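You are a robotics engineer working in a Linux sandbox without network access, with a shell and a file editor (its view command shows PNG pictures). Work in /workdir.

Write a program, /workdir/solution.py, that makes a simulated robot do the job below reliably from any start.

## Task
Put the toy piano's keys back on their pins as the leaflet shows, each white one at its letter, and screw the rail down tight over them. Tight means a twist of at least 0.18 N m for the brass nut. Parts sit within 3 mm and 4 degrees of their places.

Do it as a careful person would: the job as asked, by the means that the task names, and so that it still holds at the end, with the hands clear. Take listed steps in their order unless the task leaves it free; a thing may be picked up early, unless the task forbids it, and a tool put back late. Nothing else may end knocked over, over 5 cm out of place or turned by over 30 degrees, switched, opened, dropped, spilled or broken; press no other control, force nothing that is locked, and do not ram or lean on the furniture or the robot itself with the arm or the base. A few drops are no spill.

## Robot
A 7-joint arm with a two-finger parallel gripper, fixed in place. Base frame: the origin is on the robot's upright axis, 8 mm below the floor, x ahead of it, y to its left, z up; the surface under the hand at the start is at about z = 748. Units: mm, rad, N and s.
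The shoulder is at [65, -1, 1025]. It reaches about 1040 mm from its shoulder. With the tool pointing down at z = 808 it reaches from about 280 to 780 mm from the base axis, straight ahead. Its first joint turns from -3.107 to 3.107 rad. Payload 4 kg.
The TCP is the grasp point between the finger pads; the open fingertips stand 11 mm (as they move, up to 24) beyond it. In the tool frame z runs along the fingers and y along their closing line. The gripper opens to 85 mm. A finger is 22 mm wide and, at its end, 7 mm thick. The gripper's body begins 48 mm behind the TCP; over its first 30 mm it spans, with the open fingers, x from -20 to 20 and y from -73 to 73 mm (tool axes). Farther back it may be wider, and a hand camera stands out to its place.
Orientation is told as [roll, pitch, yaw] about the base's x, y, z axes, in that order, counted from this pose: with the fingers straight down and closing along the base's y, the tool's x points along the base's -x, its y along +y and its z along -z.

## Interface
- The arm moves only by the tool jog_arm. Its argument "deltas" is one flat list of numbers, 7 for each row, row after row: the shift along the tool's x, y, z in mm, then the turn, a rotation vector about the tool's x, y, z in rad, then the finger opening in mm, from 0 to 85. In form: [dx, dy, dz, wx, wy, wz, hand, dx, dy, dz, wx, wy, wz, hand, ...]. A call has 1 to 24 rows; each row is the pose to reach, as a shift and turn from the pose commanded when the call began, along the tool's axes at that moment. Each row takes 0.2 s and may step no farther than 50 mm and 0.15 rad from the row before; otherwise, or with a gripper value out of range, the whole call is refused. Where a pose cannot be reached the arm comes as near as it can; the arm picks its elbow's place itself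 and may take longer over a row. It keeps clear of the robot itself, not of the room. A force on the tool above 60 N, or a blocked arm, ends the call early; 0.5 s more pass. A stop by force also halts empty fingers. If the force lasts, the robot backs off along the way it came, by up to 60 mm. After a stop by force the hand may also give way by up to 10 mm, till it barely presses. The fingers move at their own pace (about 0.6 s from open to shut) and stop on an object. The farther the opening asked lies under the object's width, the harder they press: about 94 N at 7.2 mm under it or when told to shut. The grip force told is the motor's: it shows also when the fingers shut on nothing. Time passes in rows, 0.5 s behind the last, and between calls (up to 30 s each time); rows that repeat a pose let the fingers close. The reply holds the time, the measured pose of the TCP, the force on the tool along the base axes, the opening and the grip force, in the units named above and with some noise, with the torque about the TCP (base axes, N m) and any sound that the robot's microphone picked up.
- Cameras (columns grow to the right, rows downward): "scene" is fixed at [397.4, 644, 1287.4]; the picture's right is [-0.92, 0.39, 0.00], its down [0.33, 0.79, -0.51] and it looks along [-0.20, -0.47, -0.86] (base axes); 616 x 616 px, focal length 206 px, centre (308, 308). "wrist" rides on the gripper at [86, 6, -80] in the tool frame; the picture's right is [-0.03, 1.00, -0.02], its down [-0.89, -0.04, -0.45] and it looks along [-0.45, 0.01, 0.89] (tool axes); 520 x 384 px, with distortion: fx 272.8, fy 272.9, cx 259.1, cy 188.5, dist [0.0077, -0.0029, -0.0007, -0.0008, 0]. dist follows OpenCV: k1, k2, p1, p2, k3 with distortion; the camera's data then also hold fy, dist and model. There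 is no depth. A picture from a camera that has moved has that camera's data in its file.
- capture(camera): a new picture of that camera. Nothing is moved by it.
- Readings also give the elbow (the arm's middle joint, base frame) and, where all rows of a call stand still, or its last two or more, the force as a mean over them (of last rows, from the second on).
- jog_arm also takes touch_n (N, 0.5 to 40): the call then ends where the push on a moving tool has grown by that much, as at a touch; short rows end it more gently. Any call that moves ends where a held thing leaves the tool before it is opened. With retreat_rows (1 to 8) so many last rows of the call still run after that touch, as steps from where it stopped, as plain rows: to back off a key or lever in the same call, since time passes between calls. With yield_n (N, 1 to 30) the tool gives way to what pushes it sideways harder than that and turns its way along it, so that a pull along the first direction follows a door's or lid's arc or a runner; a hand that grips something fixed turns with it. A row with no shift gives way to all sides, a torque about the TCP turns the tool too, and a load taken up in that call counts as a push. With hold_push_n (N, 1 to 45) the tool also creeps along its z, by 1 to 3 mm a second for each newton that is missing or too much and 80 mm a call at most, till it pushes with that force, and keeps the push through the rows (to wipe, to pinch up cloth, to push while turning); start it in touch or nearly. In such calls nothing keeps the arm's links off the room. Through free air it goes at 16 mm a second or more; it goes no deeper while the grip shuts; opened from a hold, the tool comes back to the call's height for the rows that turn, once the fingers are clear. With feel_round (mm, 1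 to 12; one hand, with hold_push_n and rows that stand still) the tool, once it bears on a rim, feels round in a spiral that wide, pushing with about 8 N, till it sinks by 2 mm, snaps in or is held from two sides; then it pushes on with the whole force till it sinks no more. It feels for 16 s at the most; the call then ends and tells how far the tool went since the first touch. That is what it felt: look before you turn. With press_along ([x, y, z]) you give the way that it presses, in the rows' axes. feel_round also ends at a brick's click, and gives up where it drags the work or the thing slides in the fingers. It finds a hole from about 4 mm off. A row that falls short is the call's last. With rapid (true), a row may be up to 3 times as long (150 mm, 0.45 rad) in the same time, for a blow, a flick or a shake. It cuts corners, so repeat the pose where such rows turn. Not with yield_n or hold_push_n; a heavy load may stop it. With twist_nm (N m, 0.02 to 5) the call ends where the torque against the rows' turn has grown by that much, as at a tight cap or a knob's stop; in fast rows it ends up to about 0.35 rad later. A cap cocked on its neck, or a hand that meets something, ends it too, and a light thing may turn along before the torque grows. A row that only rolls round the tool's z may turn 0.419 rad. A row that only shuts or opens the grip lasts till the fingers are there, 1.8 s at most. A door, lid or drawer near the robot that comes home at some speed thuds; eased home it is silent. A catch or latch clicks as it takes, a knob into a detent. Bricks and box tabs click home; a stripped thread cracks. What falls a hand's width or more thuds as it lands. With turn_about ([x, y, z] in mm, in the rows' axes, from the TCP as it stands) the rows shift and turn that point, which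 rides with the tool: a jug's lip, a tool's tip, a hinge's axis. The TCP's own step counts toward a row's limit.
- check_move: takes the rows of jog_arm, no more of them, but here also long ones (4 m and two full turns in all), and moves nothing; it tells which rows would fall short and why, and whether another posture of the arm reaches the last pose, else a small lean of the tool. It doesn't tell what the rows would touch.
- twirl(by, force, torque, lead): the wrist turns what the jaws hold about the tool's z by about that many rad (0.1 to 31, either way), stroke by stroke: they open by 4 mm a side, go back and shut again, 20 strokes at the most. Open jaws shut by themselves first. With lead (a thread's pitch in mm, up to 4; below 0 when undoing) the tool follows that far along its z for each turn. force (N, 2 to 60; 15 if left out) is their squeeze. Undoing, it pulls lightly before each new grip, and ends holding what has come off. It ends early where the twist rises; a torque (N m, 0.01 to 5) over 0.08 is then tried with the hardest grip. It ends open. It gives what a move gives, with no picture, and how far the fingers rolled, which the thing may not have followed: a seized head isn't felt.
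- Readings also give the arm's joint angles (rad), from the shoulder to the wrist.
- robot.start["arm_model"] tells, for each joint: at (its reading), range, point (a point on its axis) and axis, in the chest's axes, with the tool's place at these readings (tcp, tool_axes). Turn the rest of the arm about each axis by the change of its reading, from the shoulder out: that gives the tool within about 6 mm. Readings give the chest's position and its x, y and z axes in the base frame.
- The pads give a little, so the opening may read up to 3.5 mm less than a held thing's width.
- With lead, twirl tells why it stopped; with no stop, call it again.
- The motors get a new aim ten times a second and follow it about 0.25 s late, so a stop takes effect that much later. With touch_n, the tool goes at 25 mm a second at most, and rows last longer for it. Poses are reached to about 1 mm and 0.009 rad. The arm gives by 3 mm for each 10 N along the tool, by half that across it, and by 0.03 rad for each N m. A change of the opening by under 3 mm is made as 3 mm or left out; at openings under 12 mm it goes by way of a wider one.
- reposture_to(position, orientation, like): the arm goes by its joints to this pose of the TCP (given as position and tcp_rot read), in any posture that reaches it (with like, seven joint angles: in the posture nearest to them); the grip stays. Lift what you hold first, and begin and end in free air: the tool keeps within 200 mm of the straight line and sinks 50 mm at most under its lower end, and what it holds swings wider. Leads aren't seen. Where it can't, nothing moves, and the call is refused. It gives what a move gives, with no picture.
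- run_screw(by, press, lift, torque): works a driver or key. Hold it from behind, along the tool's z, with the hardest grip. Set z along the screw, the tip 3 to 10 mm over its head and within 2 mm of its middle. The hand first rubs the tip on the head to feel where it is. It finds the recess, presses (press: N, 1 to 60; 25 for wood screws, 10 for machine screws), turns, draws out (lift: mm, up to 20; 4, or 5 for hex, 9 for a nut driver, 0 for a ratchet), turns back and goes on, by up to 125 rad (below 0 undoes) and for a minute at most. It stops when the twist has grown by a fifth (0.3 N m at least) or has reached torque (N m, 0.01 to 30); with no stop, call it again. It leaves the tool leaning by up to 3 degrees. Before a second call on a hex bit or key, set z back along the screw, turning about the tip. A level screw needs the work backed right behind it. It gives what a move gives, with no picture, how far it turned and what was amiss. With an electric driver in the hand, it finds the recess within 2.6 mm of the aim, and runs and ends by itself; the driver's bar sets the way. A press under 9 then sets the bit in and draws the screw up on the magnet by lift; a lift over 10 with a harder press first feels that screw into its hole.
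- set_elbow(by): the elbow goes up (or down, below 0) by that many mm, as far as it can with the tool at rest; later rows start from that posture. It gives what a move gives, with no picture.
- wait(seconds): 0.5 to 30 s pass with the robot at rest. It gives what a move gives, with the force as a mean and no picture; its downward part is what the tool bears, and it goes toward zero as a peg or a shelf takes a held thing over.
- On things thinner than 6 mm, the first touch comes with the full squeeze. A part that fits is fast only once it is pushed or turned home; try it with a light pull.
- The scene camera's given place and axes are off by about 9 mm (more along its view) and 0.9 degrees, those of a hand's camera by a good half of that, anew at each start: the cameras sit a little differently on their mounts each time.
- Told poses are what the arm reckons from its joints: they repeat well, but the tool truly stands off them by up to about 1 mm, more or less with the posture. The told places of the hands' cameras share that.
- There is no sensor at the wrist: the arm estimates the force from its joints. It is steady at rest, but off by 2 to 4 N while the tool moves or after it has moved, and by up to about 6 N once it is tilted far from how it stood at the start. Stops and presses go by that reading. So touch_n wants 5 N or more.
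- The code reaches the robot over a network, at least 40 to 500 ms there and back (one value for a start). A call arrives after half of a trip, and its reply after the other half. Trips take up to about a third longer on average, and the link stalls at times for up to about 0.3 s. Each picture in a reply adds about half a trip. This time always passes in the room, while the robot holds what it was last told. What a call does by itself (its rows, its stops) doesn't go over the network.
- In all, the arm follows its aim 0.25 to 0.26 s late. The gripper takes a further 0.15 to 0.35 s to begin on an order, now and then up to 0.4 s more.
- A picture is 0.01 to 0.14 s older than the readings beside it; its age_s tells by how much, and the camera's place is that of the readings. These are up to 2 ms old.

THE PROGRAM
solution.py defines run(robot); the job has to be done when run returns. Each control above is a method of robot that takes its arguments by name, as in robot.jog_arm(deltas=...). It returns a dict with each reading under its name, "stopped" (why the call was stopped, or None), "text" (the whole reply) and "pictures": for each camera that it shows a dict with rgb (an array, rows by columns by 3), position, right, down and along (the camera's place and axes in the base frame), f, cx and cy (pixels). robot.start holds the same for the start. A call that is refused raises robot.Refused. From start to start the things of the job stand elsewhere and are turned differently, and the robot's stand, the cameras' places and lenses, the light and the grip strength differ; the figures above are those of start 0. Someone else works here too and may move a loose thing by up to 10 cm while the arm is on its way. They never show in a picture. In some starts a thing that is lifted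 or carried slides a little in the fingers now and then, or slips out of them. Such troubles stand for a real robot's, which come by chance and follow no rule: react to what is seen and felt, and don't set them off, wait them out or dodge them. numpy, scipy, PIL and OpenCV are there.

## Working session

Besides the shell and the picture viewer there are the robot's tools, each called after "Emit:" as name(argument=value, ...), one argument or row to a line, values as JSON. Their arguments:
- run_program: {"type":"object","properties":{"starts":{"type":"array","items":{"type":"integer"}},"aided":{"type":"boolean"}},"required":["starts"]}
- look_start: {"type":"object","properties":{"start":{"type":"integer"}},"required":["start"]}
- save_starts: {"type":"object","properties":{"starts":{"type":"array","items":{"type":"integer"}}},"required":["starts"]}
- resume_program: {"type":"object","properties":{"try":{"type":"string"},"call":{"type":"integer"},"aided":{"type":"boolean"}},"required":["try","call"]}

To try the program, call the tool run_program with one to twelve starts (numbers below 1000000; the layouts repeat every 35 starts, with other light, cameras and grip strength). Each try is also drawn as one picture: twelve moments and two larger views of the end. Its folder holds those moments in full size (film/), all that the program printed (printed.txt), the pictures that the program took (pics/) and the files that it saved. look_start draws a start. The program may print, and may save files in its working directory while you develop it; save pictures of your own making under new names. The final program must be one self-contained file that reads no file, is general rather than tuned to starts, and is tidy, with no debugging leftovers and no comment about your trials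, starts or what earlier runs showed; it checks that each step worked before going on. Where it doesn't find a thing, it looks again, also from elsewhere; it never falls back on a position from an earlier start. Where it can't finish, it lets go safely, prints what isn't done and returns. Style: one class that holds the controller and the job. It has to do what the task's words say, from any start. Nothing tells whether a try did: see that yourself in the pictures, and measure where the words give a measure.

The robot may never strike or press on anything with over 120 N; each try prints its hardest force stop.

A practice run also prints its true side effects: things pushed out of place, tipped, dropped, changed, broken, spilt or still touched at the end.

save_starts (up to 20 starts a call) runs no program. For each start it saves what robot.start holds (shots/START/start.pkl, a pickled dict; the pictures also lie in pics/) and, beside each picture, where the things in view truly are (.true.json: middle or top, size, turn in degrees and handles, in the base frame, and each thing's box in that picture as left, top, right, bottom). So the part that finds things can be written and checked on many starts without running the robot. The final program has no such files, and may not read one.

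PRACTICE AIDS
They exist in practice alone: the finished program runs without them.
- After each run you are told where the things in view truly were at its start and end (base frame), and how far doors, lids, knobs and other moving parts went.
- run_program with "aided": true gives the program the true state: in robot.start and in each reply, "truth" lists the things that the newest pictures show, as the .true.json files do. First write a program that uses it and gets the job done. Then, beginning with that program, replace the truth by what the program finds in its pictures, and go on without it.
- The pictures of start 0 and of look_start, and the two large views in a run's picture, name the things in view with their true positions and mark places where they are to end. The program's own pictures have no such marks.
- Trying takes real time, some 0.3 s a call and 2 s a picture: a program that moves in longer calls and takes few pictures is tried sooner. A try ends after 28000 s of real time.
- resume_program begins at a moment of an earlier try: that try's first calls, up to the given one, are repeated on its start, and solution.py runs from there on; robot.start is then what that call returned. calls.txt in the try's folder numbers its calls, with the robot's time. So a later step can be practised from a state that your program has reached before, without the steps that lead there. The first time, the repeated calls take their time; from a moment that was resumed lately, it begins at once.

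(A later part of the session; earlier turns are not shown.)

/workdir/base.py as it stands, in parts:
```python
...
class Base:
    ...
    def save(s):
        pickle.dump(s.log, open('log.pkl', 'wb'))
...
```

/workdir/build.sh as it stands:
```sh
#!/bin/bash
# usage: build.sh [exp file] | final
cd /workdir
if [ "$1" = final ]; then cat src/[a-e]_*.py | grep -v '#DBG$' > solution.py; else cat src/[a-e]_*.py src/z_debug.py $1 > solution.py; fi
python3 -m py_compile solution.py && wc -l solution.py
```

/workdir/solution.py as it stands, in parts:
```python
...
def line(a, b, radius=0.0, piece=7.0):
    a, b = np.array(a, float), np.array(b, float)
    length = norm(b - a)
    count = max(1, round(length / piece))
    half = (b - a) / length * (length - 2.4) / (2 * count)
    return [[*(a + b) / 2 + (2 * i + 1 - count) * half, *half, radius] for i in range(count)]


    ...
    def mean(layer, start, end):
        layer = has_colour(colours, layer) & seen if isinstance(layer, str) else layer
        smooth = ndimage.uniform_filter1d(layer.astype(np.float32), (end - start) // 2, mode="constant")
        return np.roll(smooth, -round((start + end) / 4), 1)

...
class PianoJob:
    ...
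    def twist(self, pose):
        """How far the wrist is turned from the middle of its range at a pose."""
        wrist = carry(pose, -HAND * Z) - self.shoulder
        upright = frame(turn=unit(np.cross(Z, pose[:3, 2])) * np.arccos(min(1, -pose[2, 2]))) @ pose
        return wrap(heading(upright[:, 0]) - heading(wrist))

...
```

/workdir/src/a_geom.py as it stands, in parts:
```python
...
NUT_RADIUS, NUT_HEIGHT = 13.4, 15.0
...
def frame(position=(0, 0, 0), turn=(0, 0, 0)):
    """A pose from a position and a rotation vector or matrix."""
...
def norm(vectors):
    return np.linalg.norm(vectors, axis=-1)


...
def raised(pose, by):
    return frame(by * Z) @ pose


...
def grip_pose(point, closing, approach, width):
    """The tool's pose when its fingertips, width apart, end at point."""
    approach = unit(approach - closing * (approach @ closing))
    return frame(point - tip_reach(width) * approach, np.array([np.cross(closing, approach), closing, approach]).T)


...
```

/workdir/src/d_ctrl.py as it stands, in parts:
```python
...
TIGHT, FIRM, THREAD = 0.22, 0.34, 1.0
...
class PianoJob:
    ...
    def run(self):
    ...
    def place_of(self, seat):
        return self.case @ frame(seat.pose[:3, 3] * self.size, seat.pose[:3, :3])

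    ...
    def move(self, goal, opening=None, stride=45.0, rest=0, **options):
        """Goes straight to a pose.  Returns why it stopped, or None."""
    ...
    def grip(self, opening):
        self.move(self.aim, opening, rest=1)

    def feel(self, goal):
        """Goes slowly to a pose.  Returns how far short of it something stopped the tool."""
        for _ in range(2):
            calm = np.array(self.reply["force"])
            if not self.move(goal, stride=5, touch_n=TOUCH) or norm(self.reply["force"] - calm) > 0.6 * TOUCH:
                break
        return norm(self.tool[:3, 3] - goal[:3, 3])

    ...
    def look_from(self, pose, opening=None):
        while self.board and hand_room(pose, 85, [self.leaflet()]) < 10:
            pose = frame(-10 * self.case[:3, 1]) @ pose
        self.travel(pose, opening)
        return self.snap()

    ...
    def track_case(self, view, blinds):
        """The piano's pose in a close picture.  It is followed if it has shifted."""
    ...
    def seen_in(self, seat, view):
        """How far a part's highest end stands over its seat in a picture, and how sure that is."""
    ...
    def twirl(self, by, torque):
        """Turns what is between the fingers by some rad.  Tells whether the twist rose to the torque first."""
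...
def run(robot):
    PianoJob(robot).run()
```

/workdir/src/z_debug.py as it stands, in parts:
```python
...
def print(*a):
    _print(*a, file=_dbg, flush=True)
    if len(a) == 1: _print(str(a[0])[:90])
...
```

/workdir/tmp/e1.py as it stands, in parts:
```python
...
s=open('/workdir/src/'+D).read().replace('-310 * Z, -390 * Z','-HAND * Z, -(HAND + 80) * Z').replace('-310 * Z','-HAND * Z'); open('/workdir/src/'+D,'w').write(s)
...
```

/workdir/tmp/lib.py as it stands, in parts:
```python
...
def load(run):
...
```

```bash
cd /workdir && sed -n 1,290p src/d_ctrl.py
```

```text
# ---------------------------------------------------------------- the job

def make_seat(name, kind, place, top, yaw=0.0):
    """A part's place in the piano.  top is the height of the pin or stud that it goes over."""
    return SimpleNamespace(name=name, kind=kind, pose=frame(place, yaw * Z), entry=top - place[2])


# The leaflet's steps, in its order.
SEATS = [*(make_seat(f"key {name}", name, (PIN_X[name], 0, 0), PIN_TOP) for name in WHITES),
         *(make_seat(f"key {name}", "black", (PIN_X[name], 0, 0), PIN_TOP) for name in NAMES if "#" in name),
         make_seat("rail", "rail", (0, STUD_Y, KEY_HEIGHT), STUD_TOP, np.pi / 2),
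         make_seat("bass nut", "nut", (-STUD_X, STUD_Y, 2 * KEY_HEIGHT), STUD_TOP),
         make_seat("treble nut", "nut", (STUD_X, STUD_Y, 2 * KEY_HEIGHT), STUD_TOP)]
# Where to look for loose parts, in the piano's frame.
SURVEY = [(-250, 20), (-260, -130), (0, -160), (270, -140), (250, 10), (420, -10)]
FARTHER = [(430, -160), (330, 140), (0, 10), (-330, 140), (-430, -40)]
UPPER_ARM, FOREARM, HAND = 421.0, 314.0, 310.0
# The twist (N m) that a nut has to reach, the one that it gets if the grip allows, and its thread's pitch.
TIGHT, FIRM, THREAD = 0.22, 0.34, 1.0
# The forces (N) at which careful lowering and careful lifting stop.
TOUCH, PULL = 10.0, 6.0
# How the aim is shifted, in the piano's frame, after so many misses.
NUDGES = [(0, 0), (0, 0), (0, -1.2), (0, 1.2), (1.2, 0), (-1.2, 0)]


class Unfinished(Exception):
    """The job can't be carried on."""


class Setback(Exception):
    """A step didn't work and has to be begun again."""


class PianoJob:
    """Drives the arm and its cameras through the leaflet's steps."""

    def __init__(self, robot):
        self.robot = robot
        self.read(robot.start)
        self.aim = self.tool
        self.opening = min(85.0, self.reply["opening"])
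        self.shoulder = np.array(self.reply["chest position"]) + (60, 0, 0)
        # The hand camera: its told pose on the tool, the error of that pose, and its newest picture.
        self.bracket = inverse(self.tool) @ make_view(self.picture("wrist")).told
        self.mount = np.eye(4)
        self.view = None
        # The piano: its pose, its scale, its shape as built so far, and the board under it.
        self.case = frame((TABLE_GUESS + 42) * Z)
        self.size = SIZE_GUESS
        self.piano = CASE
        self.board = None
        # The loose parts, the one in the hand, and where those that have gone missing were last.
        self.parts = []
        self.held = None
        self.hints = []
        # The empty seats, and the failed grips, failed fittings and slides on the way to the first.
        self.todo = list(SEATS)
        self.snags, self.misses, self.slides = [], 0, 0

    def run(self):
        try:
            self.find_case()
            self.survey()
            while self.todo:
                self.install(self.todo[0])
                self.todo.pop(0)
        except (Unfinished, Setback, self.robot.Refused) as trouble:
            print(f"Stopped: {trouble}. Not done: {', '.join(seat.name for seat in self.todo)}.")
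            if self.held:
                with suppress(Setback):
                    self.lay_aside()
        self.move(raised(self.aim, max(0, self.level(130) - self.lowest(self.aim))))

    def install(self, seat):
        """Brings a part to its seat, beginning again after each setback."""
        self.snags, self.misses, self.slides = [], 0, 0
        for _ in range(16):
            try:
                if self.held:
                    self.lay_aside()
                # What keeps getting in the fingers' way may be another part that has been knocked about.
                for kind in sorted({kind for kind, _ in self.hints}) if len(self.snags) > 1 else ():
                    self.follow_hints(kind)
                part = self.find(seat.kind)
                if self.is_on_stud(part, seat):
                    self.forget(part)
                else:
                    self.pick(self.first_to_take(part))
                    self.insert(seat)
                break
            except Setback as setback:
                print(f"{seat.name}: {setback}")
        else:
            raise Unfinished(f"the {seat.name} can't be put in")
        if seat.kind == "nut":
            self.tighten(seat)
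        self.piano = joined(self.piano, SHAPES[seat.kind], seat.pose)

    # ------------------------------------------------------------ the room

    def level(self, height):
        """The base frame's z at a height over the key bed."""
        return self.case[2, 3] + height * self.size

    def place_of(self, seat):
        return self.case @ frame(seat.pose[:3, 3] * self.size, seat.pose[:3, :3])

    def off_piano(self, point):
        """How far a point lies outside the piano, seen from above."""
        x, y, _ = carry(inverse(self.case), point) / self.size
        return max(abs(x) - 119, y - 92, -130 - y)

    def is_on_stud(self, part, seat):
        return part.kind == "nut" and part.pose[2, 2] > 0.97 and norm((part.pose - self.place_of(seat))[:2, 3]) < 4

    def ground(self):
        table = [[(-2000, -2000, -200), (2000, 2000, -(BED_HEIGHT + MAT_HEIGHT) * self.size)]]
        return [(self.case, np.array(table))] + ([self.board] if self.board else [])

    def leaflet(self):
        """The room behind the piano in which the leaflet stands."""
        return self.case @ frame((0, 120, -28), -0.42 * X), np.array([[(-270, 0, 0), (270, 200, 330)]])

    def obstacles(self, but=None):
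        return [(self.case, np.r_[self.piano.boxes, PINS] * self.size), self.leaflet(),
                *((part.pose, part.boxes) for part in self.parts if part is not but)]

    def skin(self, part):
        return carry(part.pose, SHAPES[part.kind].skin * self.size)

    def lowest(self, tool):
        """The height of the lowest point of the hand and its load at a pose."""
        points = hand_skin(round(self.opening))
        if self.held:
            points = np.r_[points, self.skin(self.held)]
        return carry(tool, points)[:, 2].min()

    # ------------------------------------------------------------ moving

    def read(self, reply):
        self.reply = reply
        self.tool = frame(reply["position"], Rotation.from_euler("xyz", reply["tcp_rot"]).as_matrix() @ DOWN)
        return reply

    def is_at(self, pose, distance=3.0, angle=0.03):
        off = inverse(pose) @ self.tool
        return norm(off[:3, 3]) < distance and norm(turn_of(off)) < angle

    def follow(self, poses, **options):
        """Leads the tool through poses, one row each.  Returns why it stopped, or None."""
        for first in range(0, len(poses), 24):
            rows = poses[first:first + 24]
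            steps = [inverse(self.aim) @ pose for pose in rows]
            deltas = [float(v) for step in steps for v in (*step[:3, 3], *turn_of(step), self.opening)]
            stopped = self.read(self.robot.jog_arm(deltas=deltas, **options))["stopped"]
            # The commanded pose isn't told, so it is reckoned from the rows and the readings.
            off = inverse(rows[-1]) @ self.tool
            self.aim = frame(rows[-1][:3, 3], turn_of(rows[-1])) @ frame(off[:3, 3] / 2, turn_of(off) / 2)
            if self.held and (self.reply["opening"] < self.held.width - 3 or "left the tool" in (stopped or "")):
                self.part_with()
            if stopped or not self.is_at(rows[-1]):
                self.aim = self.tool
                return stopped or "short"
        return None

    def twist(self, pose):
        """How far the wrist is turned from the middle of its range at a pose."""
        wrist = carry(pose, -HAND * Z) - self.shoulder
        upright = frame(turn=unit(np.cross(Z, pose[:3, 2])) * np.arccos(min(1, -pose[2, 2]))) @ pose
        return wrap(heading(upright[:, 0]) - heading(wrist))

    def limbs(self, pose):
        """The ways in which the upper arm and the forearm point at a pose, with the elbow up."""
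        wrist = carry(pose, -HAND * Z) - self.shoulder
        cosine = (UPPER_ARM ** 2 + wrist @ wrist - FOREARM ** 2) / (2 * UPPER_ARM * norm(wrist))
        upper = carry(frame(turn=np.arccos(np.clip(cosine, -1, 1)) * unit(np.cross(wrist, Z))), unit(wrist))
        return upper, unit(wrist - UPPER_ARM * upper)

    def strain(self, pose):
        """A cost for how near its stops the wrist comes when the tool leans."""
        bend = -0.05 - self.limbs(pose)[1] @ pose[:3, 2]
        return 25 * max(0, bend) + 8 * norm(pose[:2, 2]) * max(0, abs(self.twist(pose)) - 1.7)

    def is_contorted(self):
        """Whether the shoulder, or the wrist over an upright tool, bends the wrong way."""
        angles = self.reply["joint angles"]
        return angles[1] < -0.1 and abs(angles[2]) > 1 or angles[5] < -0.6 and self.tool[2, 2] < -0.9

    def path(self, start, goal, stride):
        """Rows straight from pose to pose, turning the way round that the wrist allows."""
        shift = goal[:3, 3] - start[:3, 3]
        before, joint = self.twist(start), self.reply["joint angles"][6]
        if abs(before) > 1.5 and abs(joint) > 1.5 and before * joint < 0:
            before -= np.sign(before) * 2 * np.pi
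        axis = np.cross(start[:3, 2], goal[:3, 2])
        lean = unit(axis) * np.arctan2(norm(axis), start[:3, 2] @ goal[:3, 2])
        spin = turn_of(inverse(frame(turn=lean) @ start) @ goal)[2]
        after = before - spin + wrap(self.twist(goal) - before + spin)
        if abs(after) > max(np.pi + 0.15, abs(before) + 0.1):
            spin += np.sign(after) * 2 * np.pi
        count = int(max(norm(shift) / stride, np.hypot(spin, norm(lean)) / 0.13)) + 1
        shares = np.arange(1, count + 1) / count
        if count > 2 and stride > 20:
            shares = np.r_[shares - 0.5 / count, 1]
        return [frame(start[:3, 3] + u * shift, u * lean) @ frame(turn=start[:3, :3]) @ frame(turn=u * spin * Z)
                for u in shares]

    def move(self, goal, opening=None, stride=45.0, rest=0, **options):
        """Goes straight to a pose.  Returns why it stopped, or None."""
        if opening is not None:
            self.opening = opening
        holding, poses = self.held, self.path(self.aim, goal, stride)
        stopped = self.follow(poses + poses[-1:] * rest, **options)
        if holding and not self.held:
            raise Setback("it slipped out of the fingers")
        return stopped

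    def travel(self, goal, opening=None):
        """Goes to a pose in free air, by way of a height at which nothing is in the way."""
        if not self.is_at(goal, 20, 0.2):
            safe = max([self.level(STUD_TOP), *(self.skin(part)[:, 2].max() for part in self.parts)]) + 12
            start, over = (raised(pose, max(0, safe - self.lowest(pose))) for pose in (self.aim, goal))
            sag = max(0, *(safe - self.lowest(pose) for pose in self.path(start, over, 45)))
            start, over = raised(start, sag), raised(over, sag)
            if start[2, 3] > self.aim[2, 3] + 2:
                self.move(start)
            stuck = self.move(over, opening, rest=1) and self.move(over, rest=1)
            if stuck or self.is_contorted():
                self.unwind(over)
        if not self.is_at(goal, 1.5, 0.015) or opening not in (None, self.opening):
            self.move(goal, opening, rest=1)

    def unwind(self, goal):
        """Reaches a pose by changing the arm's posture, if need be by way of a high pose near the shoulder."""
        outward = unit((goal[:3, 3] - self.shoulder) * (1, 1, 0))
        for height in (170, 260):
            self.move(raised(self.aim, max(0, self.level(height) - self.lowest(self.aim))))
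            over = raised(goal, max(0, self.level(height) - self.lowest(goal)))
            if height > 200:
                over[:2, 3] = (self.shoulder + 400 * outward)[:2]
            over = self.within_reach(over, over[:3, 3])
            like = [heading(outward), 0.6, 0, 1.5, 0, 1.0, np.clip(self.twist(over), -2.9, 2.9)]
            angles = Rotation.from_matrix(over[:3, :3] @ DOWN).as_euler("xyz")
            print('unwind', height, self.reply["joint angles"])  #DBG
            with suppress(self.robot.Refused):
                self.read(self.robot.reposture_to(position=over[:3, 3].tolist(), orientation=angles.tolist(),
                                                  like=[float(angle) for angle in like]))
                self.aim = self.tool
                if not self.is_contorted():
                    break
        self.move(goal, rest=1)

    def within_reach(self, pose, pivot):
        """The pose, leaning about the pivot till the arm is neither stretched nor folded too far."""
        outward = unit((pivot - self.shoulder) * (1, 1, 0))
        for _ in range(40):
            span = norm(carry(pose, [-HAND * Z, -(HAND + 80) * Z]) - self.shoulder)
            far, near = span.max() > 722, span.min() < 270 or self.limbs(pose)[0] @ outward < 0.2
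            if not far and not near:
                break
            pose = swung(pose, pivot, (0.02 if far else -0.02) * np.cross(outward, Z))
        return pose

    def grip(self, opening):
        self.move(self.aim, opening, rest=1)

    def feel(self, goal):
        """Goes slowly to a pose.  Returns how far short of it something stopped the tool."""
        for _ in range(2):
            calm = np.array(self.reply["force"])
            if not self.move(goal, stride=5, touch_n=TOUCH) or norm(self.reply["force"] - calm) > 0.6 * TOUCH:
                break
        return norm(self.tool[:3, 3] - goal[:3, 3])

    def pull(self, goal, calm):
        """Rises slowly to a pose.  Tells whether the upward force stayed near calm, its value in free air."""
        for _ in range(5):
            stopped = self.move(goal, stride=5, touch_n=PULL)
            if self.reply["force"][2] < calm - PULL:
                break
            if not stopped:
                return True
        return False

    # ------------------------------------------------------------ looking

    def picture(self, camera):
        return self.robot.capture(camera=camera)["pictures"][camera]
```

```bash
cd /workdir
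cat > src/exp14.py <<'E'
import json
def experiment(job):
    R = job.robot._r
    data = []
    def yaws(seat):
        at = job.place_of(seat)[:3, 3]
        T = R.capture(camera='wrist')['truth']
        if not [t for t in T if t['name'] == 'brass nut' and norm(np.array(t['centre']) - at) < 60] or not [t for t in T if t['name'] == 'stop rail']:
            T = T + R.capture(camera='scene')['truth']
        nut = min((t for t in T if t['name'] == 'brass nut'), key=lambda t: norm(np.array(t['centre']) - at))
        rail = [t for t in T if t['name'] == 'stop rail'][0]
        return np.array([nut['yaw'] - rail['yaw'], rail['yaw']])
    def run_down(seat, back_off):
        self = job
        width = 2 * NUT_RADIUS * self.size
        hold = grip_pose(4 * Z, X, -Z, width)
        over = raised(self.place_of(seat) @ hold, 58)
        self.track_case(self.look_from(over, width + 8), [])
        goal = raised(self.place_of(seat) @ hold, np.clip(self.seen_in(seat, self.view)[0], 0, 7))
        self.move(raised(goal, 20), stride=20, rest=1)
        self.feel(goal)
        rec = dict(name=seat.name, cycles=[], curve=[]); data.append(rec)
        y0 = []
        def rel():
            y = yaws(seat)
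            if not y0: y0.append(y)
            return ((y - y0[0] + 180) % 360 - 180).tolist()
        def tw(by, t):
            ok = self.twirl(by, t)
            rec['cycles'][-1].append([t, ok, self.reply['stopped'], self.reply['fingers rolled'], *rel()])
            return ok
        for k in range(3):
            rec['cycles'].append([])
            tw(90, TIGHT) and (tw(0.25, FIRM) or tw(0.15, TIGHT))
            tw(-1.6 + 0.25 * k, 1.0)
        def roll(a):
            self.move(self.aim @ frame(turn=a * Z))
        def reads(n):
            return [self.reply['wrist_torque'][2]] + [R.wait(seconds=0.5)['wrist_torque'][2] for _ in range(n)]
        self.opening = width + 10
        roll(-0.6); roll(0.1)
        rec['calm'] = reads(1)
        self.grip(0.0)
        rec['grip'] = reads(3); first = rel()
        for n in range(30):
            roll(0.07)
            y = rel()
            rec['curve'].append([*y, self.reply['joint angles'][6], self.reply['opening'], *self.reply['force'], *reads(3)])
            if abs(y[1] - first[1]) >= 4 or y[0] < -32: break
        self.grip(width + 12)
        rec['after'] = reads(1) + rel()
        json.dump(data, open('twist.json', 'w'))
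        self.move(raised(self.aim, 30), stride=15)
        self.track_case(self.look_from(over), [])
        return True
    job.run_down = run_down
    job.run()
E
./build.sh src/exp14.py
```

```text
1770 solution.py
```

Emit:
run_program(
  starts=[105,133,141,152,157,164],
  aided=true,
)

```text
start 105: the program ran to its end; ended at 1313 s after 643 calls; force stops 0; side effects: none; picture: runs/033_start105/film.png
truly, at the start (base frame, mm): white piano key middle [254.0, 579.0, 766.0], turned 133.0 degrees; black piano key middle [139.0, 487.0, 771.0], turned 156.0 degrees; white piano key middle [508.0, 252.0, 766.0], turned -31.0 degrees; black piano key middle [56.0, 508.0, 771.0], turned -32.0 degrees; white piano key middle [450.0, 320.0, 766.0], turned -52.0 degrees; white piano key middle [120.0, 709.0, 766.0], turned -60.0 degrees; black piano key middle [48.0, 580.0, 771.0], turned -84.0 degrees; white piano key middle [193.0, 616.0, 766.0], turned -35.0 degrees; black piano key middle [339.0, 229.0, 771.0], turned -16.0 degrees; white piano key middle [619.0, 206.0, 757.0], turned -48.0 degrees; black piano key middle [390.0, 164.0, 771.0], turned -5.0 degrees; white piano key middle [489.0, 305.0, 766.0], turned -46.0 degrees; white piano key middle [151.0, 672.0, 766.0], turned 117.0 degrees; stop rail middle [169.0, 321.0, 766.0], turned -45.0 degrees; brass nut middle [595.0, 268.0, 765.0], turned -36.0 degrees; brass nut middle [546.0, 112.0, 756.0], turned -154.0 degrees
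truly, at the end (base frame, mm): white piano key middle [254.0, 494.0, 784.0], turned -56.0 degrees; black piano key middle [344.0, 399.0, 789.0], turned -57.0 degrees; white piano key middle [267.0, 475.0, 784.0], turned -56.0 degrees; black piano key middle [293.0, 476.0, 789.0], turned -56.0 degrees; white piano key middle [280.0, 456.0, 784.0], turned -56.0 degrees; white piano key middle [292.0, 437.0, 784.0], turned -56.0 degrees; black piano key middle [330.0, 421.0, 789.0], turned -57.0 degrees; white piano key middle [305.0, 418.0, 784.0], turned -56.0 degrees; black piano key middle [277.0, 499.0, 789.0], turned -57.0 degrees; white piano key middle [318.0, 399.0, 784.0], turned -56.0 degrees; black piano key middle [315.0, 443.0, 789.0], turned -57.0 degrees; white piano key middle [331.0, 380.0, 784.0], turned -56.0 degrees; white piano key middle [343.0, 361.0, 784.0], turned -56.0 degrees; stop rail middle [349.0, 462.0, 802.0], turned -56.0 degrees; brass nut middle [406.0, 375.0, 818.0], turned 96.0 degrees; brass nut middle [291.0, 547.0, 818.0], turned -67.0 degrees
key C: it has to be taken another way
key C: it has shifted under the fingers
rail: it doesn't go on
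real 3289 cpu 59 pics 111

start 133: the program ran to its end; ended at 1758 s after 840 calls; force stops 0; side effects: none; picture: runs/033_start133/film.png
truly, at the start (base frame, mm): white piano key middle [652.0, 261.0, 753.0], turned -50.0 degrees; black piano key middle [302.0, 438.0, 759.0], turned 102.0 degrees; white piano key middle [624.0, 309.0, 753.0], turned -47.0 degrees; black piano key middle [261.0, 483.0, 759.0], turned -92.0 degrees; white piano key middle [763.0, 126.0, 750.0], turned -7.0 degrees; white piano key middle [687.0, 202.0, 753.0], turned 114.0 degrees; black piano key middle [243.0, 545.0, 759.0], turned -128.0 degrees; white piano key middle [339.0, 677.0, 753.0], turned 115.0 degrees; black piano key middle [508.0, 185.0, 759.0], turned -22.0 degrees; white piano key middle [444.0, 550.0, 753.0], turned -58.0 degrees; black piano key middle [566.0, 140.0, 759.0], turned -22.0 degrees; white piano key middle [401.0, 596.0, 753.0], turned -38.0 degrees; white piano key middle [356.0, 609.0, 753.0], turned 145.0 degrees; stop rail middle [358.0, 282.0, 753.0], turned 123.0 degrees; brass nut middle [653.0, 115.0, 752.0], turned -126.0 degrees; brass nut middle [585.0, 59.0, 752.0], turned -22.0 degrees
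truly, at the end (base frame, mm): white piano key middle [432.0, 449.0, 771.0], turned -50.0 degrees; black piano key middle [516.0, 383.0, 777.0], turned -50.0 degrees; white piano key middle [447.0, 431.0, 771.0], turned -50.0 degrees; black piano key middle [455.0, 456.0, 777.0], turned -50.0 degrees; white piano key middle [462.0, 413.0, 771.0], turned -50.0 degrees; white piano key middle [477.0, 396.0, 771.0], turned -50.0 degrees; black piano key middle [473.0, 435.0, 777.0], turned -50.0 degrees; white piano key middle [492.0, 378.0, 771.0], turned -50.0 degrees; black piano key middle [500.0, 404.0, 777.0], turned -51.0 degrees; white piano key middle [507.0, 361.0, 771.0], turned -49.0 degrees; black piano key middle [534.0, 364.0, 777.0], turned -49.0 degrees; white piano key middle [522.0, 343.0, 771.0], turned -49.0 degrees; white piano key middle [537.0, 325.0, 771.0], turned -50.0 degrees; stop rail middle [531.0, 427.0, 790.0], turned 131.0 degrees; brass nut middle [462.0, 506.0, 806.0], turned 141.0 degrees; brass nut middle [599.0, 346.0, 806.0], turned -116.0 degrees
key G#: it slipped out of the fingers
key A#: it has to be taken another way
key A#: it has to be taken another way
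rail: the fingers didn't get round it
real 4053 cpu 75 pics 120

start 141: the program ran to its end; ended at 1483 s after 641 calls; force stops 0; side effects: none; picture: runs/033_start141/film.png
truly, at the start (base frame, mm): white piano key middle [670.0, 242.0, 762.0], turned 122.0 degrees; black piano key middle [190.0, 407.0, 767.0], turned 10.0 degrees; white piano key middle [558.0, 272.0, 762.0], turned -51.0 degrees; black piano key middle [117.0, 421.0, 767.0], turned 133.0 degrees; white piano key middle [599.0, 230.0, 762.0], turned 127.0 degrees; white piano key middle [186.0, 569.0, 762.0], turned 157.0 degrees; black piano key middle [60.0, 470.0, 767.0], turned -166.0 degrees; white piano key middle [234.0, 562.0, 762.0], turned 161.0 degrees; black piano key middle [420.0, 187.0, 767.0], turned -54.0 degrees; white piano key middle [527.0, 303.0, 762.0], turned -49.0 degrees; black piano key middle [465.0, 139.0, 767.0], turned 93.0 degrees; white piano key middle [131.0, 622.0, 762.0], turned 158.0 degrees; white piano key middle [266.0, 512.0, 762.0], turned -40.0 degrees; stop rail middle [260.0, 247.0, 762.0], turned 146.0 degrees; brass nut middle [735.0, 234.0, 751.0], turned 58.0 degrees; brass nut middle [666.0, 104.0, 751.0], turned -106.0 degrees
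truly, at the end (base frame, mm): white piano key middle [302.0, 437.0, 779.0], turned -52.0 degrees; black piano key middle [343.0, 423.0, 785.0], turned -51.0 degrees; white piano key middle [317.0, 419.0, 779.0], turned -51.0 degrees; black piano key middle [368.0, 391.0, 785.0], turned -52.0 degrees; white piano key middle [331.0, 401.0, 779.0], turned -51.0 degrees; white piano key middle [345.0, 384.0, 779.0], turned -52.0 degrees; black piano key middle [384.0, 370.0, 785.0], turned -52.0 degrees; white piano key middle [359.0, 365.0, 779.0], turned -52.0 degrees; black piano key middle [325.0, 444.0, 785.0], turned -52.0 degrees; white piano key middle [374.0, 347.0, 779.0], turned -52.0 degrees; black piano key middle [400.0, 350.0, 785.0], turned -51.0 degrees; white piano key middle [388.0, 329.0, 779.0], turned -52.0 degrees; white piano key middle [403.0, 311.0, 779.0], turned -52.0 degrees; stop rail middle [401.0, 412.0, 798.0], turned 128.0 degrees; brass nut middle [465.0, 330.0, 814.0], turned 47.0 degrees; brass nut middle [335.0, 494.0, 814.0], turned -142.0 degrees
key high C: the fingers didn't close on it
key high C: it is no longer where it was
real 3451 cpu 58 pics 110

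start 152: the program ran to its end; ended at 1216 s after 601 calls; force stops 0; side effects: none; picture: runs/033_start152/film.png
truly, at the start (base frame, mm): white piano key middle [543.0, 268.0, 755.0], turned -43.0 degrees; black piano key middle [159.0, 369.0, 761.0], turned -74.0 degrees; white piano key middle [158.0, 593.0, 755.0], turned -42.0 degrees; black piano key middle [135.0, 400.0, 761.0], turned -55.0 degrees; white piano key middle [271.0, 477.0, 755.0], turned 144.0 degrees; white piano key middle [247.0, 545.0, 755.0], turned 125.0 degrees; black piano key middle [78.0, 453.0, 761.0], turned -87.0 degrees; white piano key middle [606.0, 196.0, 755.0], turned 147.0 degrees; black piano key middle [415.0, 157.0, 761.0], turned 144.0 degrees; white piano key middle [681.0, 92.0, 746.0], turned -27.0 degrees; black piano key middle [468.0, 97.0, 761.0], turned 113.0 degrees; white piano key middle [186.0, 568.0, 755.0], turned 143.0 degrees; white piano key middle [574.0, 237.0, 755.0], turned -46.0 degrees; stop rail middle [261.0, 241.0, 755.0], turned 138.0 degrees; brass nut middle [600.0, 6.0, 745.0], turned 128.0 degrees; brass nut middle [517.0, 84.0, 754.0], turned 117.0 degrees
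truly, at the end (base frame, mm): white piano key middle [317.0, 406.0, 773.0], turned -51.0 degrees; black piano key middle [340.0, 412.0, 778.0], turned -52.0 degrees; white piano key middle [331.0, 388.0, 773.0], turned -51.0 degrees; black piano key middle [382.0, 360.0, 778.0], turned -51.0 degrees; white piano key middle [346.0, 370.0, 773.0], turned -51.0 degrees; white piano key middle [360.0, 353.0, 773.0], turned -51.0 degrees; black piano key middle [357.0, 391.0, 778.0], turned -50.0 degrees; white piano key middle [375.0, 336.0, 773.0], turned -51.0 degrees; black piano key middle [415.0, 320.0, 778.0], turned -51.0 degrees; white piano key middle [389.0, 317.0, 773.0], turned -51.0 degrees; black piano key middle [399.0, 340.0, 778.0], turned -52.0 degrees; white piano key middle [403.0, 300.0, 773.0], turned -51.0 degrees; white piano key middle [418.0, 282.0, 773.0], turned -51.0 degrees; stop rail middle [413.0, 382.0, 791.0], turned 129.0 degrees; brass nut middle [348.0, 462.0, 807.0], turned 60.0 degrees; brass nut middle [479.0, 301.0, 807.0], turned 64.0 degrees
real 3014 cpu 34 pics 100

start 157: the program ran to its end; ended at 1225 s after 640 calls; force stops 0; side effects: none; picture: runs/033_start157/film.png
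truly, at the start (base frame, mm): white piano key middle [556.0, 193.0, 748.0], turned -81.0 degrees; black piano key middle [408.0, 154.0, 753.0], turned 100.0 degrees; white piano key middle [547.0, 261.0, 748.0], turned 97.0 degrees; black piano key middle [381.0, 188.0, 753.0], turned 121.0 degrees; white piano key middle [506.0, 346.0, 746.0], turned 38.0 degrees; white piano key middle [555.0, 133.0, 748.0], turned 90.0 degrees; black piano key middle [420.0, 273.0, 753.0], turned 60.0 degrees; white piano key middle [588.0, -238.0, 748.0], turned -92.0 degrees; black piano key middle [450.0, -180.0, 753.0], turned 96.0 degrees; white piano key middle [606.0, -279.0, 748.0], turned 82.0 degrees; black piano key middle [434.0, -250.0, 753.0], turned -60.0 degrees; white piano key middle [607.0, -177.0, 748.0], turned -90.0 degrees; white piano key middle [608.0, -346.0, 748.0], turned 87.0 degrees; stop rail middle [394.0, -35.0, 748.0], turned 90.0 degrees; brass nut middle [355.0, -172.0, 747.0], turned 22.0 degrees; brass nut middle [610.0, -393.0, 738.0], turned 176.0 degrees
truly, at the end (base frame, mm): white piano key middle [531.0, 64.0, 765.0], turned -96.0 degrees; black piano key middle [547.0, -14.0, 771.0], turned -96.0 degrees; white piano key middle [530.0, 41.0, 765.0], turned -95.0 degrees; black piano key middle [544.0, -40.0, 771.0], turned -96.0 degrees; white piano key middle [527.0, 18.0, 765.0], turned -95.0 degrees; white piano key middle [525.0, -4.0, 765.0], turned -96.0 degrees; black piano key middle [550.0, 25.0, 771.0], turned -95.0 degrees; white piano key middle [524.0, -27.0, 765.0], turned -96.0 degrees; black piano key middle [541.0, -66.0, 771.0], turned -96.0 degrees; white piano key middle [521.0, -49.0, 765.0], turned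 -95.0 degrees; black piano key middle [553.0, 53.0, 771.0], turned -95.0 degrees; white piano key middle [519.0, -72.0, 765.0], turned -95.0 degrees; white piano key middle [517.0, -95.0, 765.0], turned -96.0 degrees; stop rail middle [585.0, -22.0, 784.0], turned 85.0 degrees; brass nut middle [574.0, -124.0, 800.0], turned 8.0 degrees; brass nut middle [593.0, 82.0, 800.0], turned -156.0 degrees
real 3470 cpu 30 pics 102

start 164: the program ran to its end; ended at 1717 s after 879 calls; force stops 0; side effects: none; picture: runs/033_start164/film.png
truly, at the start (base frame, mm): white piano key middle [667.0, 361.0, 750.0], turned -55.0 degrees; black piano key middle [326.0, 485.0, 755.0], turned 146.0 degrees; white piano key middle [441.0, 644.0, 750.0], turned 125.0 degrees; black piano key middle [297.0, 558.0, 755.0], turned -55.0 degrees; white piano key middle [690.0, 310.0, 750.0], turned -37.0 degrees; white piano key middle [379.0, 720.0, 750.0], turned 118.0 degrees; black piano key middle [259.0, 581.0, 755.0], turned 138.0 degrees; white piano key middle [734.0, 264.0, 750.0], turned -42.0 degrees; black piano key middle [551.0, 253.0, 755.0], turned 120.0 degrees; white piano key middle [811.0, 268.0, 750.0], turned -26.0 degrees; black piano key middle [596.0, 177.0, 755.0], turned -41.0 degrees; white piano key middle [396.0, 665.0, 750.0], turned -53.0 degrees; white piano key middle [456.0, 586.0, 750.0], turned -53.0 degrees; stop rail middle [424.0, 344.0, 750.0], turned 124.0 degrees; brass nut middle [770.0, 115.0, 739.0], turned 57.0 degrees; brass nut middle [657.0, 120.0, 748.0], turned 94.0 degrees
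truly, at the end (base frame, mm): white piano key middle [476.0, 501.0, 767.0], turned -53.0 degrees; black piano key middle [553.0, 434.0, 772.0], turned -53.0 degrees; white piano key middle [490.0, 483.0, 767.0], turned -53.0 degrees; black piano key middle [498.0, 506.0, 772.0], turned -54.0 degrees; white piano key middle [503.0, 465.0, 767.0], turned -52.0 degrees; white piano key middle [516.0, 448.0, 767.0], turned -53.0 degrees; black piano key middle [539.0, 454.0, 772.0], turned -54.0 degrees; white piano key middle [530.0, 430.0, 767.0], turned -53.0 degrees; black piano key middle [569.0, 413.0, 772.0], turned -54.0 degrees; white piano key middle [543.0, 412.0, 767.0], turned -53.0 degrees; black piano key middle [515.0, 486.0, 772.0], turned -53.0 degrees; white piano key middle [557.0, 394.0, 767.0], turned -53.0 degrees; white piano key middle [570.0, 376.0, 767.0], turned -53.0 degrees; stop rail middle [571.0, 474.0, 784.0], turned -53.0 degrees; brass nut middle [509.0, 555.0, 800.0], turned 46.0 degrees; brass nut middle [631.0, 393.0, 800.0], turned 73.0 degrees
key F: it has shifted under the fingers
key F: it has shifted under the fingers
rail: it slipped out of the fingers
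rail: it doesn't go on
real 3883 cpu 50 pics 123
```

```bash
cd /workdir && cp tmp/final_v2.py solution.py; cat > tmp/tw_plot.py <<'E'
import sys, glob, json, numpy as np
from PIL import Image, ImageDraw
fs = sorted(f for r in sys.argv[1:] for f in glob.glob(f'runs/{r}_start*/twist.json'))
recs = [(f, r) for f in fs for r in json.load(open(f))]
W, H = 500, 280
im = Image.new('RGB', (W * 3, H * ((len(recs) + 2) // 3)), 'white'); d = ImageDraw.Draw(im)
for i, (f, r) in enumerate(recs):
    ox, oy = W * (i % 3), H * (i // 3)
    P = lambda a, t: (ox + 20 + (60 - a) * 4.6, oy + 205 - t * 160)
    for t in np.arange(-0.4, 1.21, 0.2): d.line([P(60, t), P(-40, t)], fill=(120,) * 3 if abs(t) < .01 else (225,) * 3); d.text((ox, P(0, t)[1] - 5), '%.1f' % t, fill='gray')
    for a in range(-40, 61, 10): d.line([P(a, -.4), P(a, 1.2)], fill=(225,) * 3); d.text(P(a, -.36), str(a), fill='gray')
    d.text((ox + 30, oy + 14), f[5:17] + ' ' + r['name'], fill='black')
    c = np.array(r['curve']); calm = r['calm'][-1]
    for row in c:
        for k, t in enumerate(row[7:]):
            x, y = P(row[0], t - calm); d.ellipse([x - 2, y - 2, x + 2, y + 2], fill='red' if k == 0 else (90, 90, 255))
    d.line([P(row[0], row[7:].mean() - calm) for row in c], fill='black')
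    d.line([P(row[0], (c[0, 1] - row[1]) * 0.1 - 0.3) for row in c], fill='green')
    for k, cy in enumerate(r['cycles']):
        d.line([P(cy[0][4], 1.0 - k * .06), P(cy[-2][4], 1.0 - k * .06)], fill='magenta', width=4)
    print(f[9:17], r['name'][:4], ' || '.join(' '.join('%s%d(%d)' % ('T' if s[1] else '?' if s[2] else '~', s[4], s[5]) for s in cy[:-1]) for cy in r['cycles']), 'calm', r['calm'], 'after', r['after'])
im.save('tmp/tw.png')
E
python3 tmp/tw_plot.py 033
```

```text
start105 bass T0(0) T-2(0) || T2(0) T-2(0) || T-4(1) T-6(1) calm [-0.08, -0.09] after [0.06, 0.06, -16.0, -3.0]
start105 treb T0(0) T-3(0) || T1(0) T-2(-1) || T1(-1) T-4(-1) calm [0.17, 0.17] after [0.03, 0.03, -21.0, -5.0]
start133 bass T0(0) ~0(0) ~0(0) || T0(0) T-6(0) || T-5(0) T-7(0) calm [0.08, 0.05] after [0.02, 0.02, -8.0, -1.0]
start133 treb T0(0) T-1(0) || T7(0) T1(0) || T0(0) T-1(0) calm [-0.06, 0.04] after [0.11, 0.1, -4.0, 0.0]
start141 bass T0(0) T-6(-1) || T6(-1) ~-7(-1) T-13(-2) || T6(-2) T-8(-2) calm [-0.18, -0.18] after [-0.19, -0.19, -13.0, -9.0]
start141 treb T0(0) T-1(0) || T3(0) T-9(0) || T-4(0) T-10(0) calm [-0.12, -0.11] after [-0.04, -0.03, -16.0, -5.0]
start152 bass T0(0) T-4(0) || T0(0) T-6(0) || T1(0) ~-12(0) T-13(0) calm [-0.25, -0.26] after [-0.18, -0.19, -35.0, -4.0]
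start152 treb T0(0) T-2(-1) || T-5(-1) T-7(-2) || T11(-2) ~-3(-2) ~-11(-2) calm [-0.12, -0.12] after [0.02, 0.02, 3.0, -6.0]
start157 bass T0(0) T-2(0) || T0(0) T-10(0) || T-8(1) T-14(0) calm [-0.03, -0.02] after [-0.01, 0.0, -17.0, -4.0]
start157 treb T0(0) T-7(0) || T5(0) T4(0) || T7(0) T7(-1) calm [0.09, 0.08] after [0.16, 0.19, -12.0, -5.0]
start164 bass T0(0) T-1(0) || T6(0) T-3(0) || T-5(0) T-8(0) calm [0.0, 0.0] after [0.01, 0.03, -26.0, -2.0]
start164 treb T0(0) T-6(0) || T-1(0) T-15(0) || T-1(0) T-16(0) calm [-0.07, -0.07] after [-0.05, -0.06, -32.0, -2.0]
```

View /workdir/tmp/tw.png

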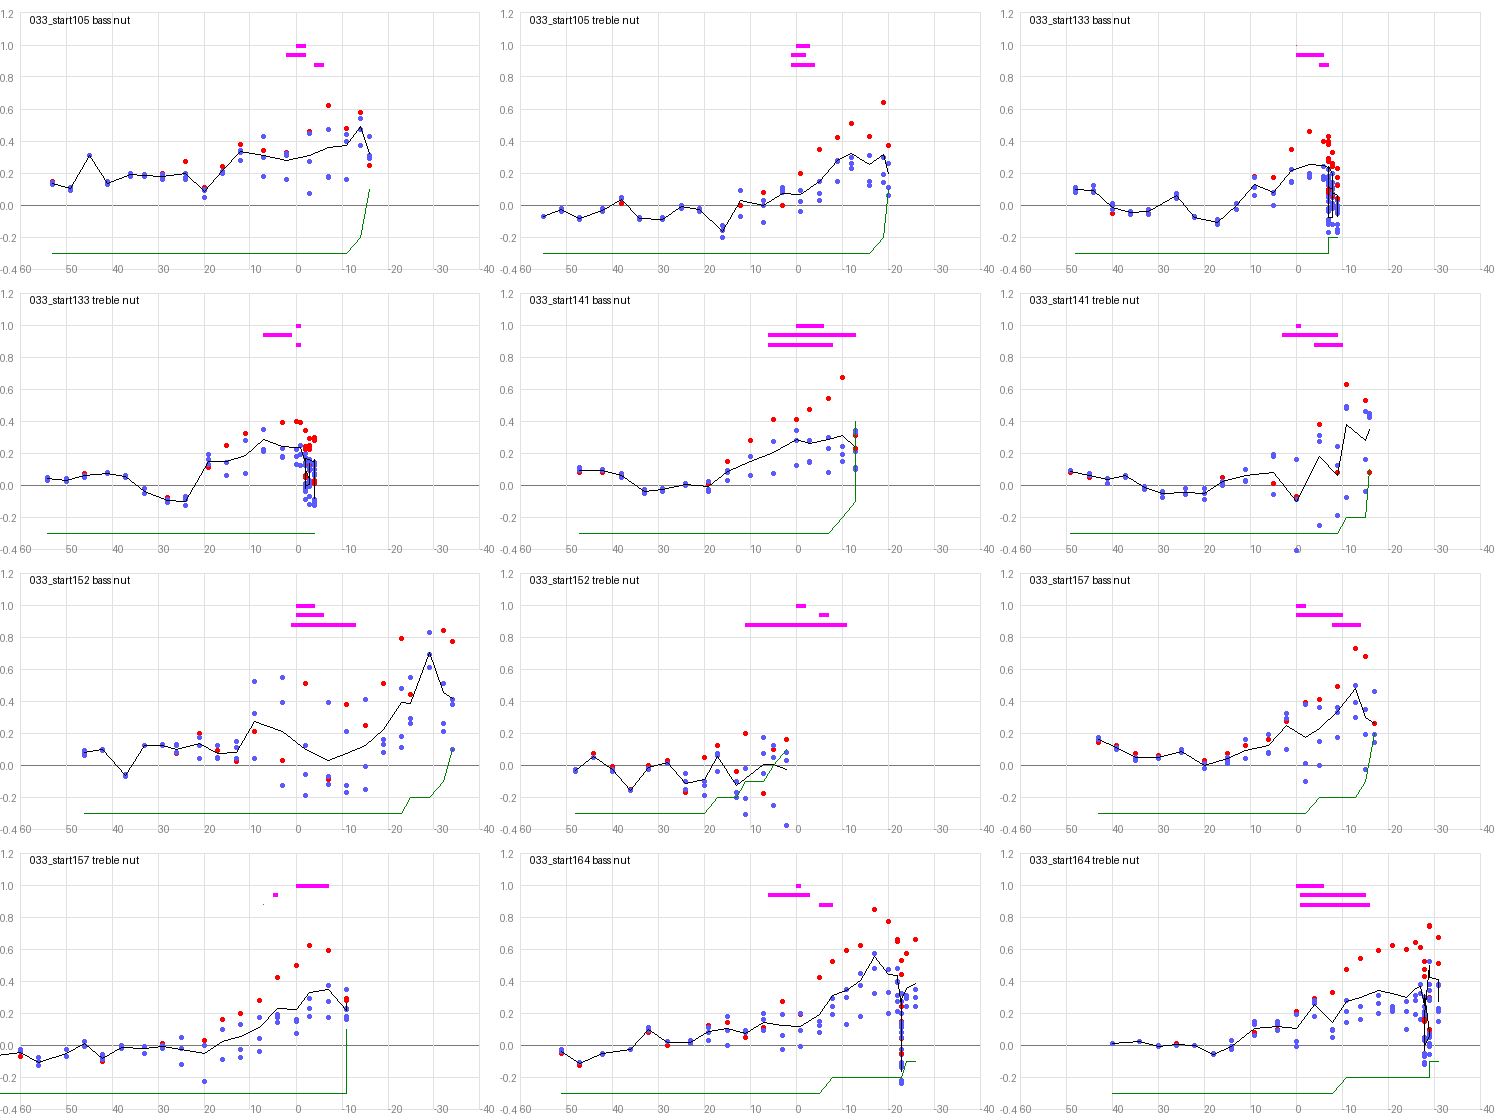

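```bash
cd /workdir && sed -n '/def find_case/,/def survey/p;/def line_up/,/def seen_in/p' src/d_ctrl.py; cat tmp/ed.py; grep -n "FIRM" src/[a-d]_*.py; sed -n 1,25p src/a_geom.py
```

```text
    def find_case(self):
        """Finds the case and calibrates the hand camera on it."""
        height = self.case[2, 3]
        guess, _ = spot_case(make_view(self.picture("scene")), (200, 0, height), 750, self.size)
        spots = [guess[:3, 3]] + [np.array([560 * np.cos(a), 560 * np.sin(a), height]) for a in (0.8, 0, -0.8, 1.5)]
        for spot in spots:
            for _ in range(2):
                view = self.look(spot, 420, heading(spot))
                case, score = spot_case(view, spot, 400, self.size)
                spot, off = case[:3, 3], norm(case[:3, 3] - spot)
                if score < 0.1 or off < 90:
                    break
            if score > 0.2 and self.measure_case(view, raised(case, -12)):
                return
        raise Unfinished("the piano is not to be seen")

    def measure_case(self, overview, guess):
        case, share = align_case(overview, CASE, guess, self.size)
        if share < 0.65:
            return False
        views, poses = [overview], [case]
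        back = heading(case[:, 1])
        for distance, side, slant in ((240, 1.5, 0.6), (230, 1.1, -0.1), (230, -1.1, -0.1), (240, -1.5, 0.6),
                                      (215, 0, 0.35)):
            view = self.look(carry(case, (0, -30, 0)), distance, back + side, slant)
            pose, share = align_case(view, CASE, case, self.size)
            if share > 0.7:
                views.append(view)
                poses.append(pose)
        if len(views) < 5:
            return False
        *result, share = calibrate(views, poses, self.size, self.mount)
        print('calib', len(views), round(share, 2), round(result[1], 3), result[0][:3,3], result[2][:3,3], turn_of(result[2])*1000)  #DBG
        if share > 0.8:
            self.case, self.size, self.mount = result
        return share > 0.8

    def track_case(self, view, blinds):
        """The piano's pose in a close picture.  It is followed if it has shifted."""
        case, share = fit_pose([view], self.piano, self.case, self.size, (2, 2, 0.1, 2e-4, 2e-4, 0.01),
                               (5, 3, 2, 1.5), blinds)
        print('   case', show(inverse(self.case) @ case), round(share, 2))  #DBG
        if share < 0.6:
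            for slant in (0, 0.3):
                view = self.look(self.case[:3, 3], 380, heading(self.case[:, 1]), slant)
                guess, _ = spot_case(view, self.case[:3, 3] + 12 * Z, 350, self.size)
                case, share = align_case(view, self.piano, raised(guess, -12), self.size)
                if share > 0.6:
                    break
            else:
                raise Unfinished("the piano is no longer to be seen")
        self.case = frame((*case[:2, 3], self.case[2, 3]), heading(case[:, 0]) * Z)

    def survey(self):
    def line_up(self, seat):
        """Brings the held part just over its pin or studs, going by pictures that show both."""
        entry = seat.entry * self.size
        self.release_height(seat)
        self.travel(raised(self.tool_for(seat), entry + 16))
        for attempt in range(4):
            part = self.check_hold()
            self.track_case(part.view, [(part.pose, grown(part.boxes, 1.0))])
            self.release_height(seat)
            over = raised(self.tool_for(seat), entry + 4)
            if attempt > 0 and self.is_at(over, 2.5, 0.025):
                break
            self.travel(over)
        holes = carry(self.held.pose, np.array([-Y, Y]) * STUD_X * self.size * (seat.kind == "rail"))
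        for _ in range(4):
            if norm((carry(self.tool, holes) - carry(over, holes))[:, :2]).max() < 0.6:
                break
            self.move(over)

    def lower(self, seat):
        """Lowers the held part over its pin or studs, as far as the fingers can go."""
        # A rail that has missed may hang askew, which the camera can't see: it has to be taken anew.
        for _ in range(1 if seat.kind == "rail" else 4):
            self.line_up(seat)
            # A nut only slides over the stud's plain end; the other parts go all the way down.
            low = max(self.release_height(seat), 6.5 * (seat.kind == "nut"))
            nudge = self.case[:3, :2] @ NUDGES[self.misses % len(NUDGES)]
            if nudge.any():
                self.move(frame(nudge) @ self.aim)
            over, calm = self.aim, self.reply["force"][2]
            self.feel(frame(nudge + low * Z) @ self.tool_for(seat))
            height = (self.tool - self.tool_for(seat))[2, 3]
            print('   down', round(height, 1), low, self.reply['force'])  #DBG
            if height < low + 2.5 or self.misses and height < seat.entry / 2:
                return
            if seat.kind == "nut" and "it sank" in (self.move(self.aim, rest=2, hold_push_n=7, feel_round=5) or ""):
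                print('   sank', show(inverse(self.case) @ self.tool)[:3] - show(inverse(self.case) @ self.tool_for(seat))[:3])  #DBG
                return
            self.misses += 1
            self.ease_up((over - self.aim)[2, 3] + 12, calm)
        raise Setback("it doesn't go on")

    def insert(self, seat):
        """Puts the held part on its pin or studs, lets go, and makes sure that it sits there."""
        goal = self.tool_for(seat)
        try:
            self.lower(seat)
            self.release()
        except Setback:
            # What slips out right over its seat may have fallen into it.
            if self.held or norm((self.tool - goal)[:2, 3]) > 8:
                raise
            self.move(raised(goal, 70), rest=1)
        height, share = self.seen_in(seat, self.snap())
        if seat.kind == "nut" and share < 0.6:
            raise Setback("it isn't on its stud")
        if seat.kind != "nut" and (share < 0.85 or height > 2) and not self.feels_home(seat):
            raise Setback("it isn't down in its place")
        self.hints.pop()

    def seen_in(self, seat, view):
import sys
def sub(f,a,b):
    f='/workdir/src/'+f; s=open(f).read()
    assert s.count(a)==1,(f,s.count(a),a[:70]); open(f,'w').write(s.replace(a,b))
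def between(f,a,z,b):
    f='/workdir/src/'+f; s=open(f).read()
    assert s.count(a)==1,(f,s.count(a),a[:70]); i=s.index(a); j=s.index(z,i+1) if z else len(s); open(f,'w').write(s[:i]+b+s[j:])
A,B,C,D,ZD='a_geom.py','b_vision.py','c_parts.py','d_ctrl.py','z_debug.py'
src/d_ctrl.py:21:TIGHT, FIRM, THREAD = 0.22, 0.34, 1.0
src/d_ctrl.py:839:            self.twirl(-12, FIRM)
src/d_ctrl.py:841:        tight = self.twirl(90, TIGHT) and (self.twirl(0.25, FIRM) or self.twirl(0.15, TIGHT))
"""Puts the toy piano's keys on their pins and screws the stop rail down over them.

Lengths are in mm and angles in rad.  A pose is a 4 x 4 matrix in the base frame.
The piano's frame lies on its key bed, in the middle of the row of pivot pins, with
x towards the treble and y towards the back.  A part's frame lies in its bottom face,
at its hole (the rail's: midway between its holes), with y along the part.
"""
from contextlib import suppress
from functools import lru_cache
from types import SimpleNamespace

import cv2
import numpy as np
from scipy import ndimage
from scipy.spatial.transform import Rotation

# The toy's proportions.  Its true size is measured and multiplies all of them.
PITCH = 23.5
GAP = 1.2
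KEY_HEIGHT, SHARP_HEIGHT = 18.0, 29.0
TAIL, SEAM, SHOULDER, LETTER, FRONT = 35.0, -8.1, -62.8, -92.2, -107.0
BED_HEIGHT, MAT_HEIGHT, MAT_RIM = 19.2, 9.2, 14.0
PIN_TOP, GUIDE_TOP, STUD_TOP = 31.5, 11.0, 49.0
WHITE_GUIDE, BLACK_GUIDE = -89.0, -44.0
STUD_X, STUD_Y = 107.0, 25.8
```

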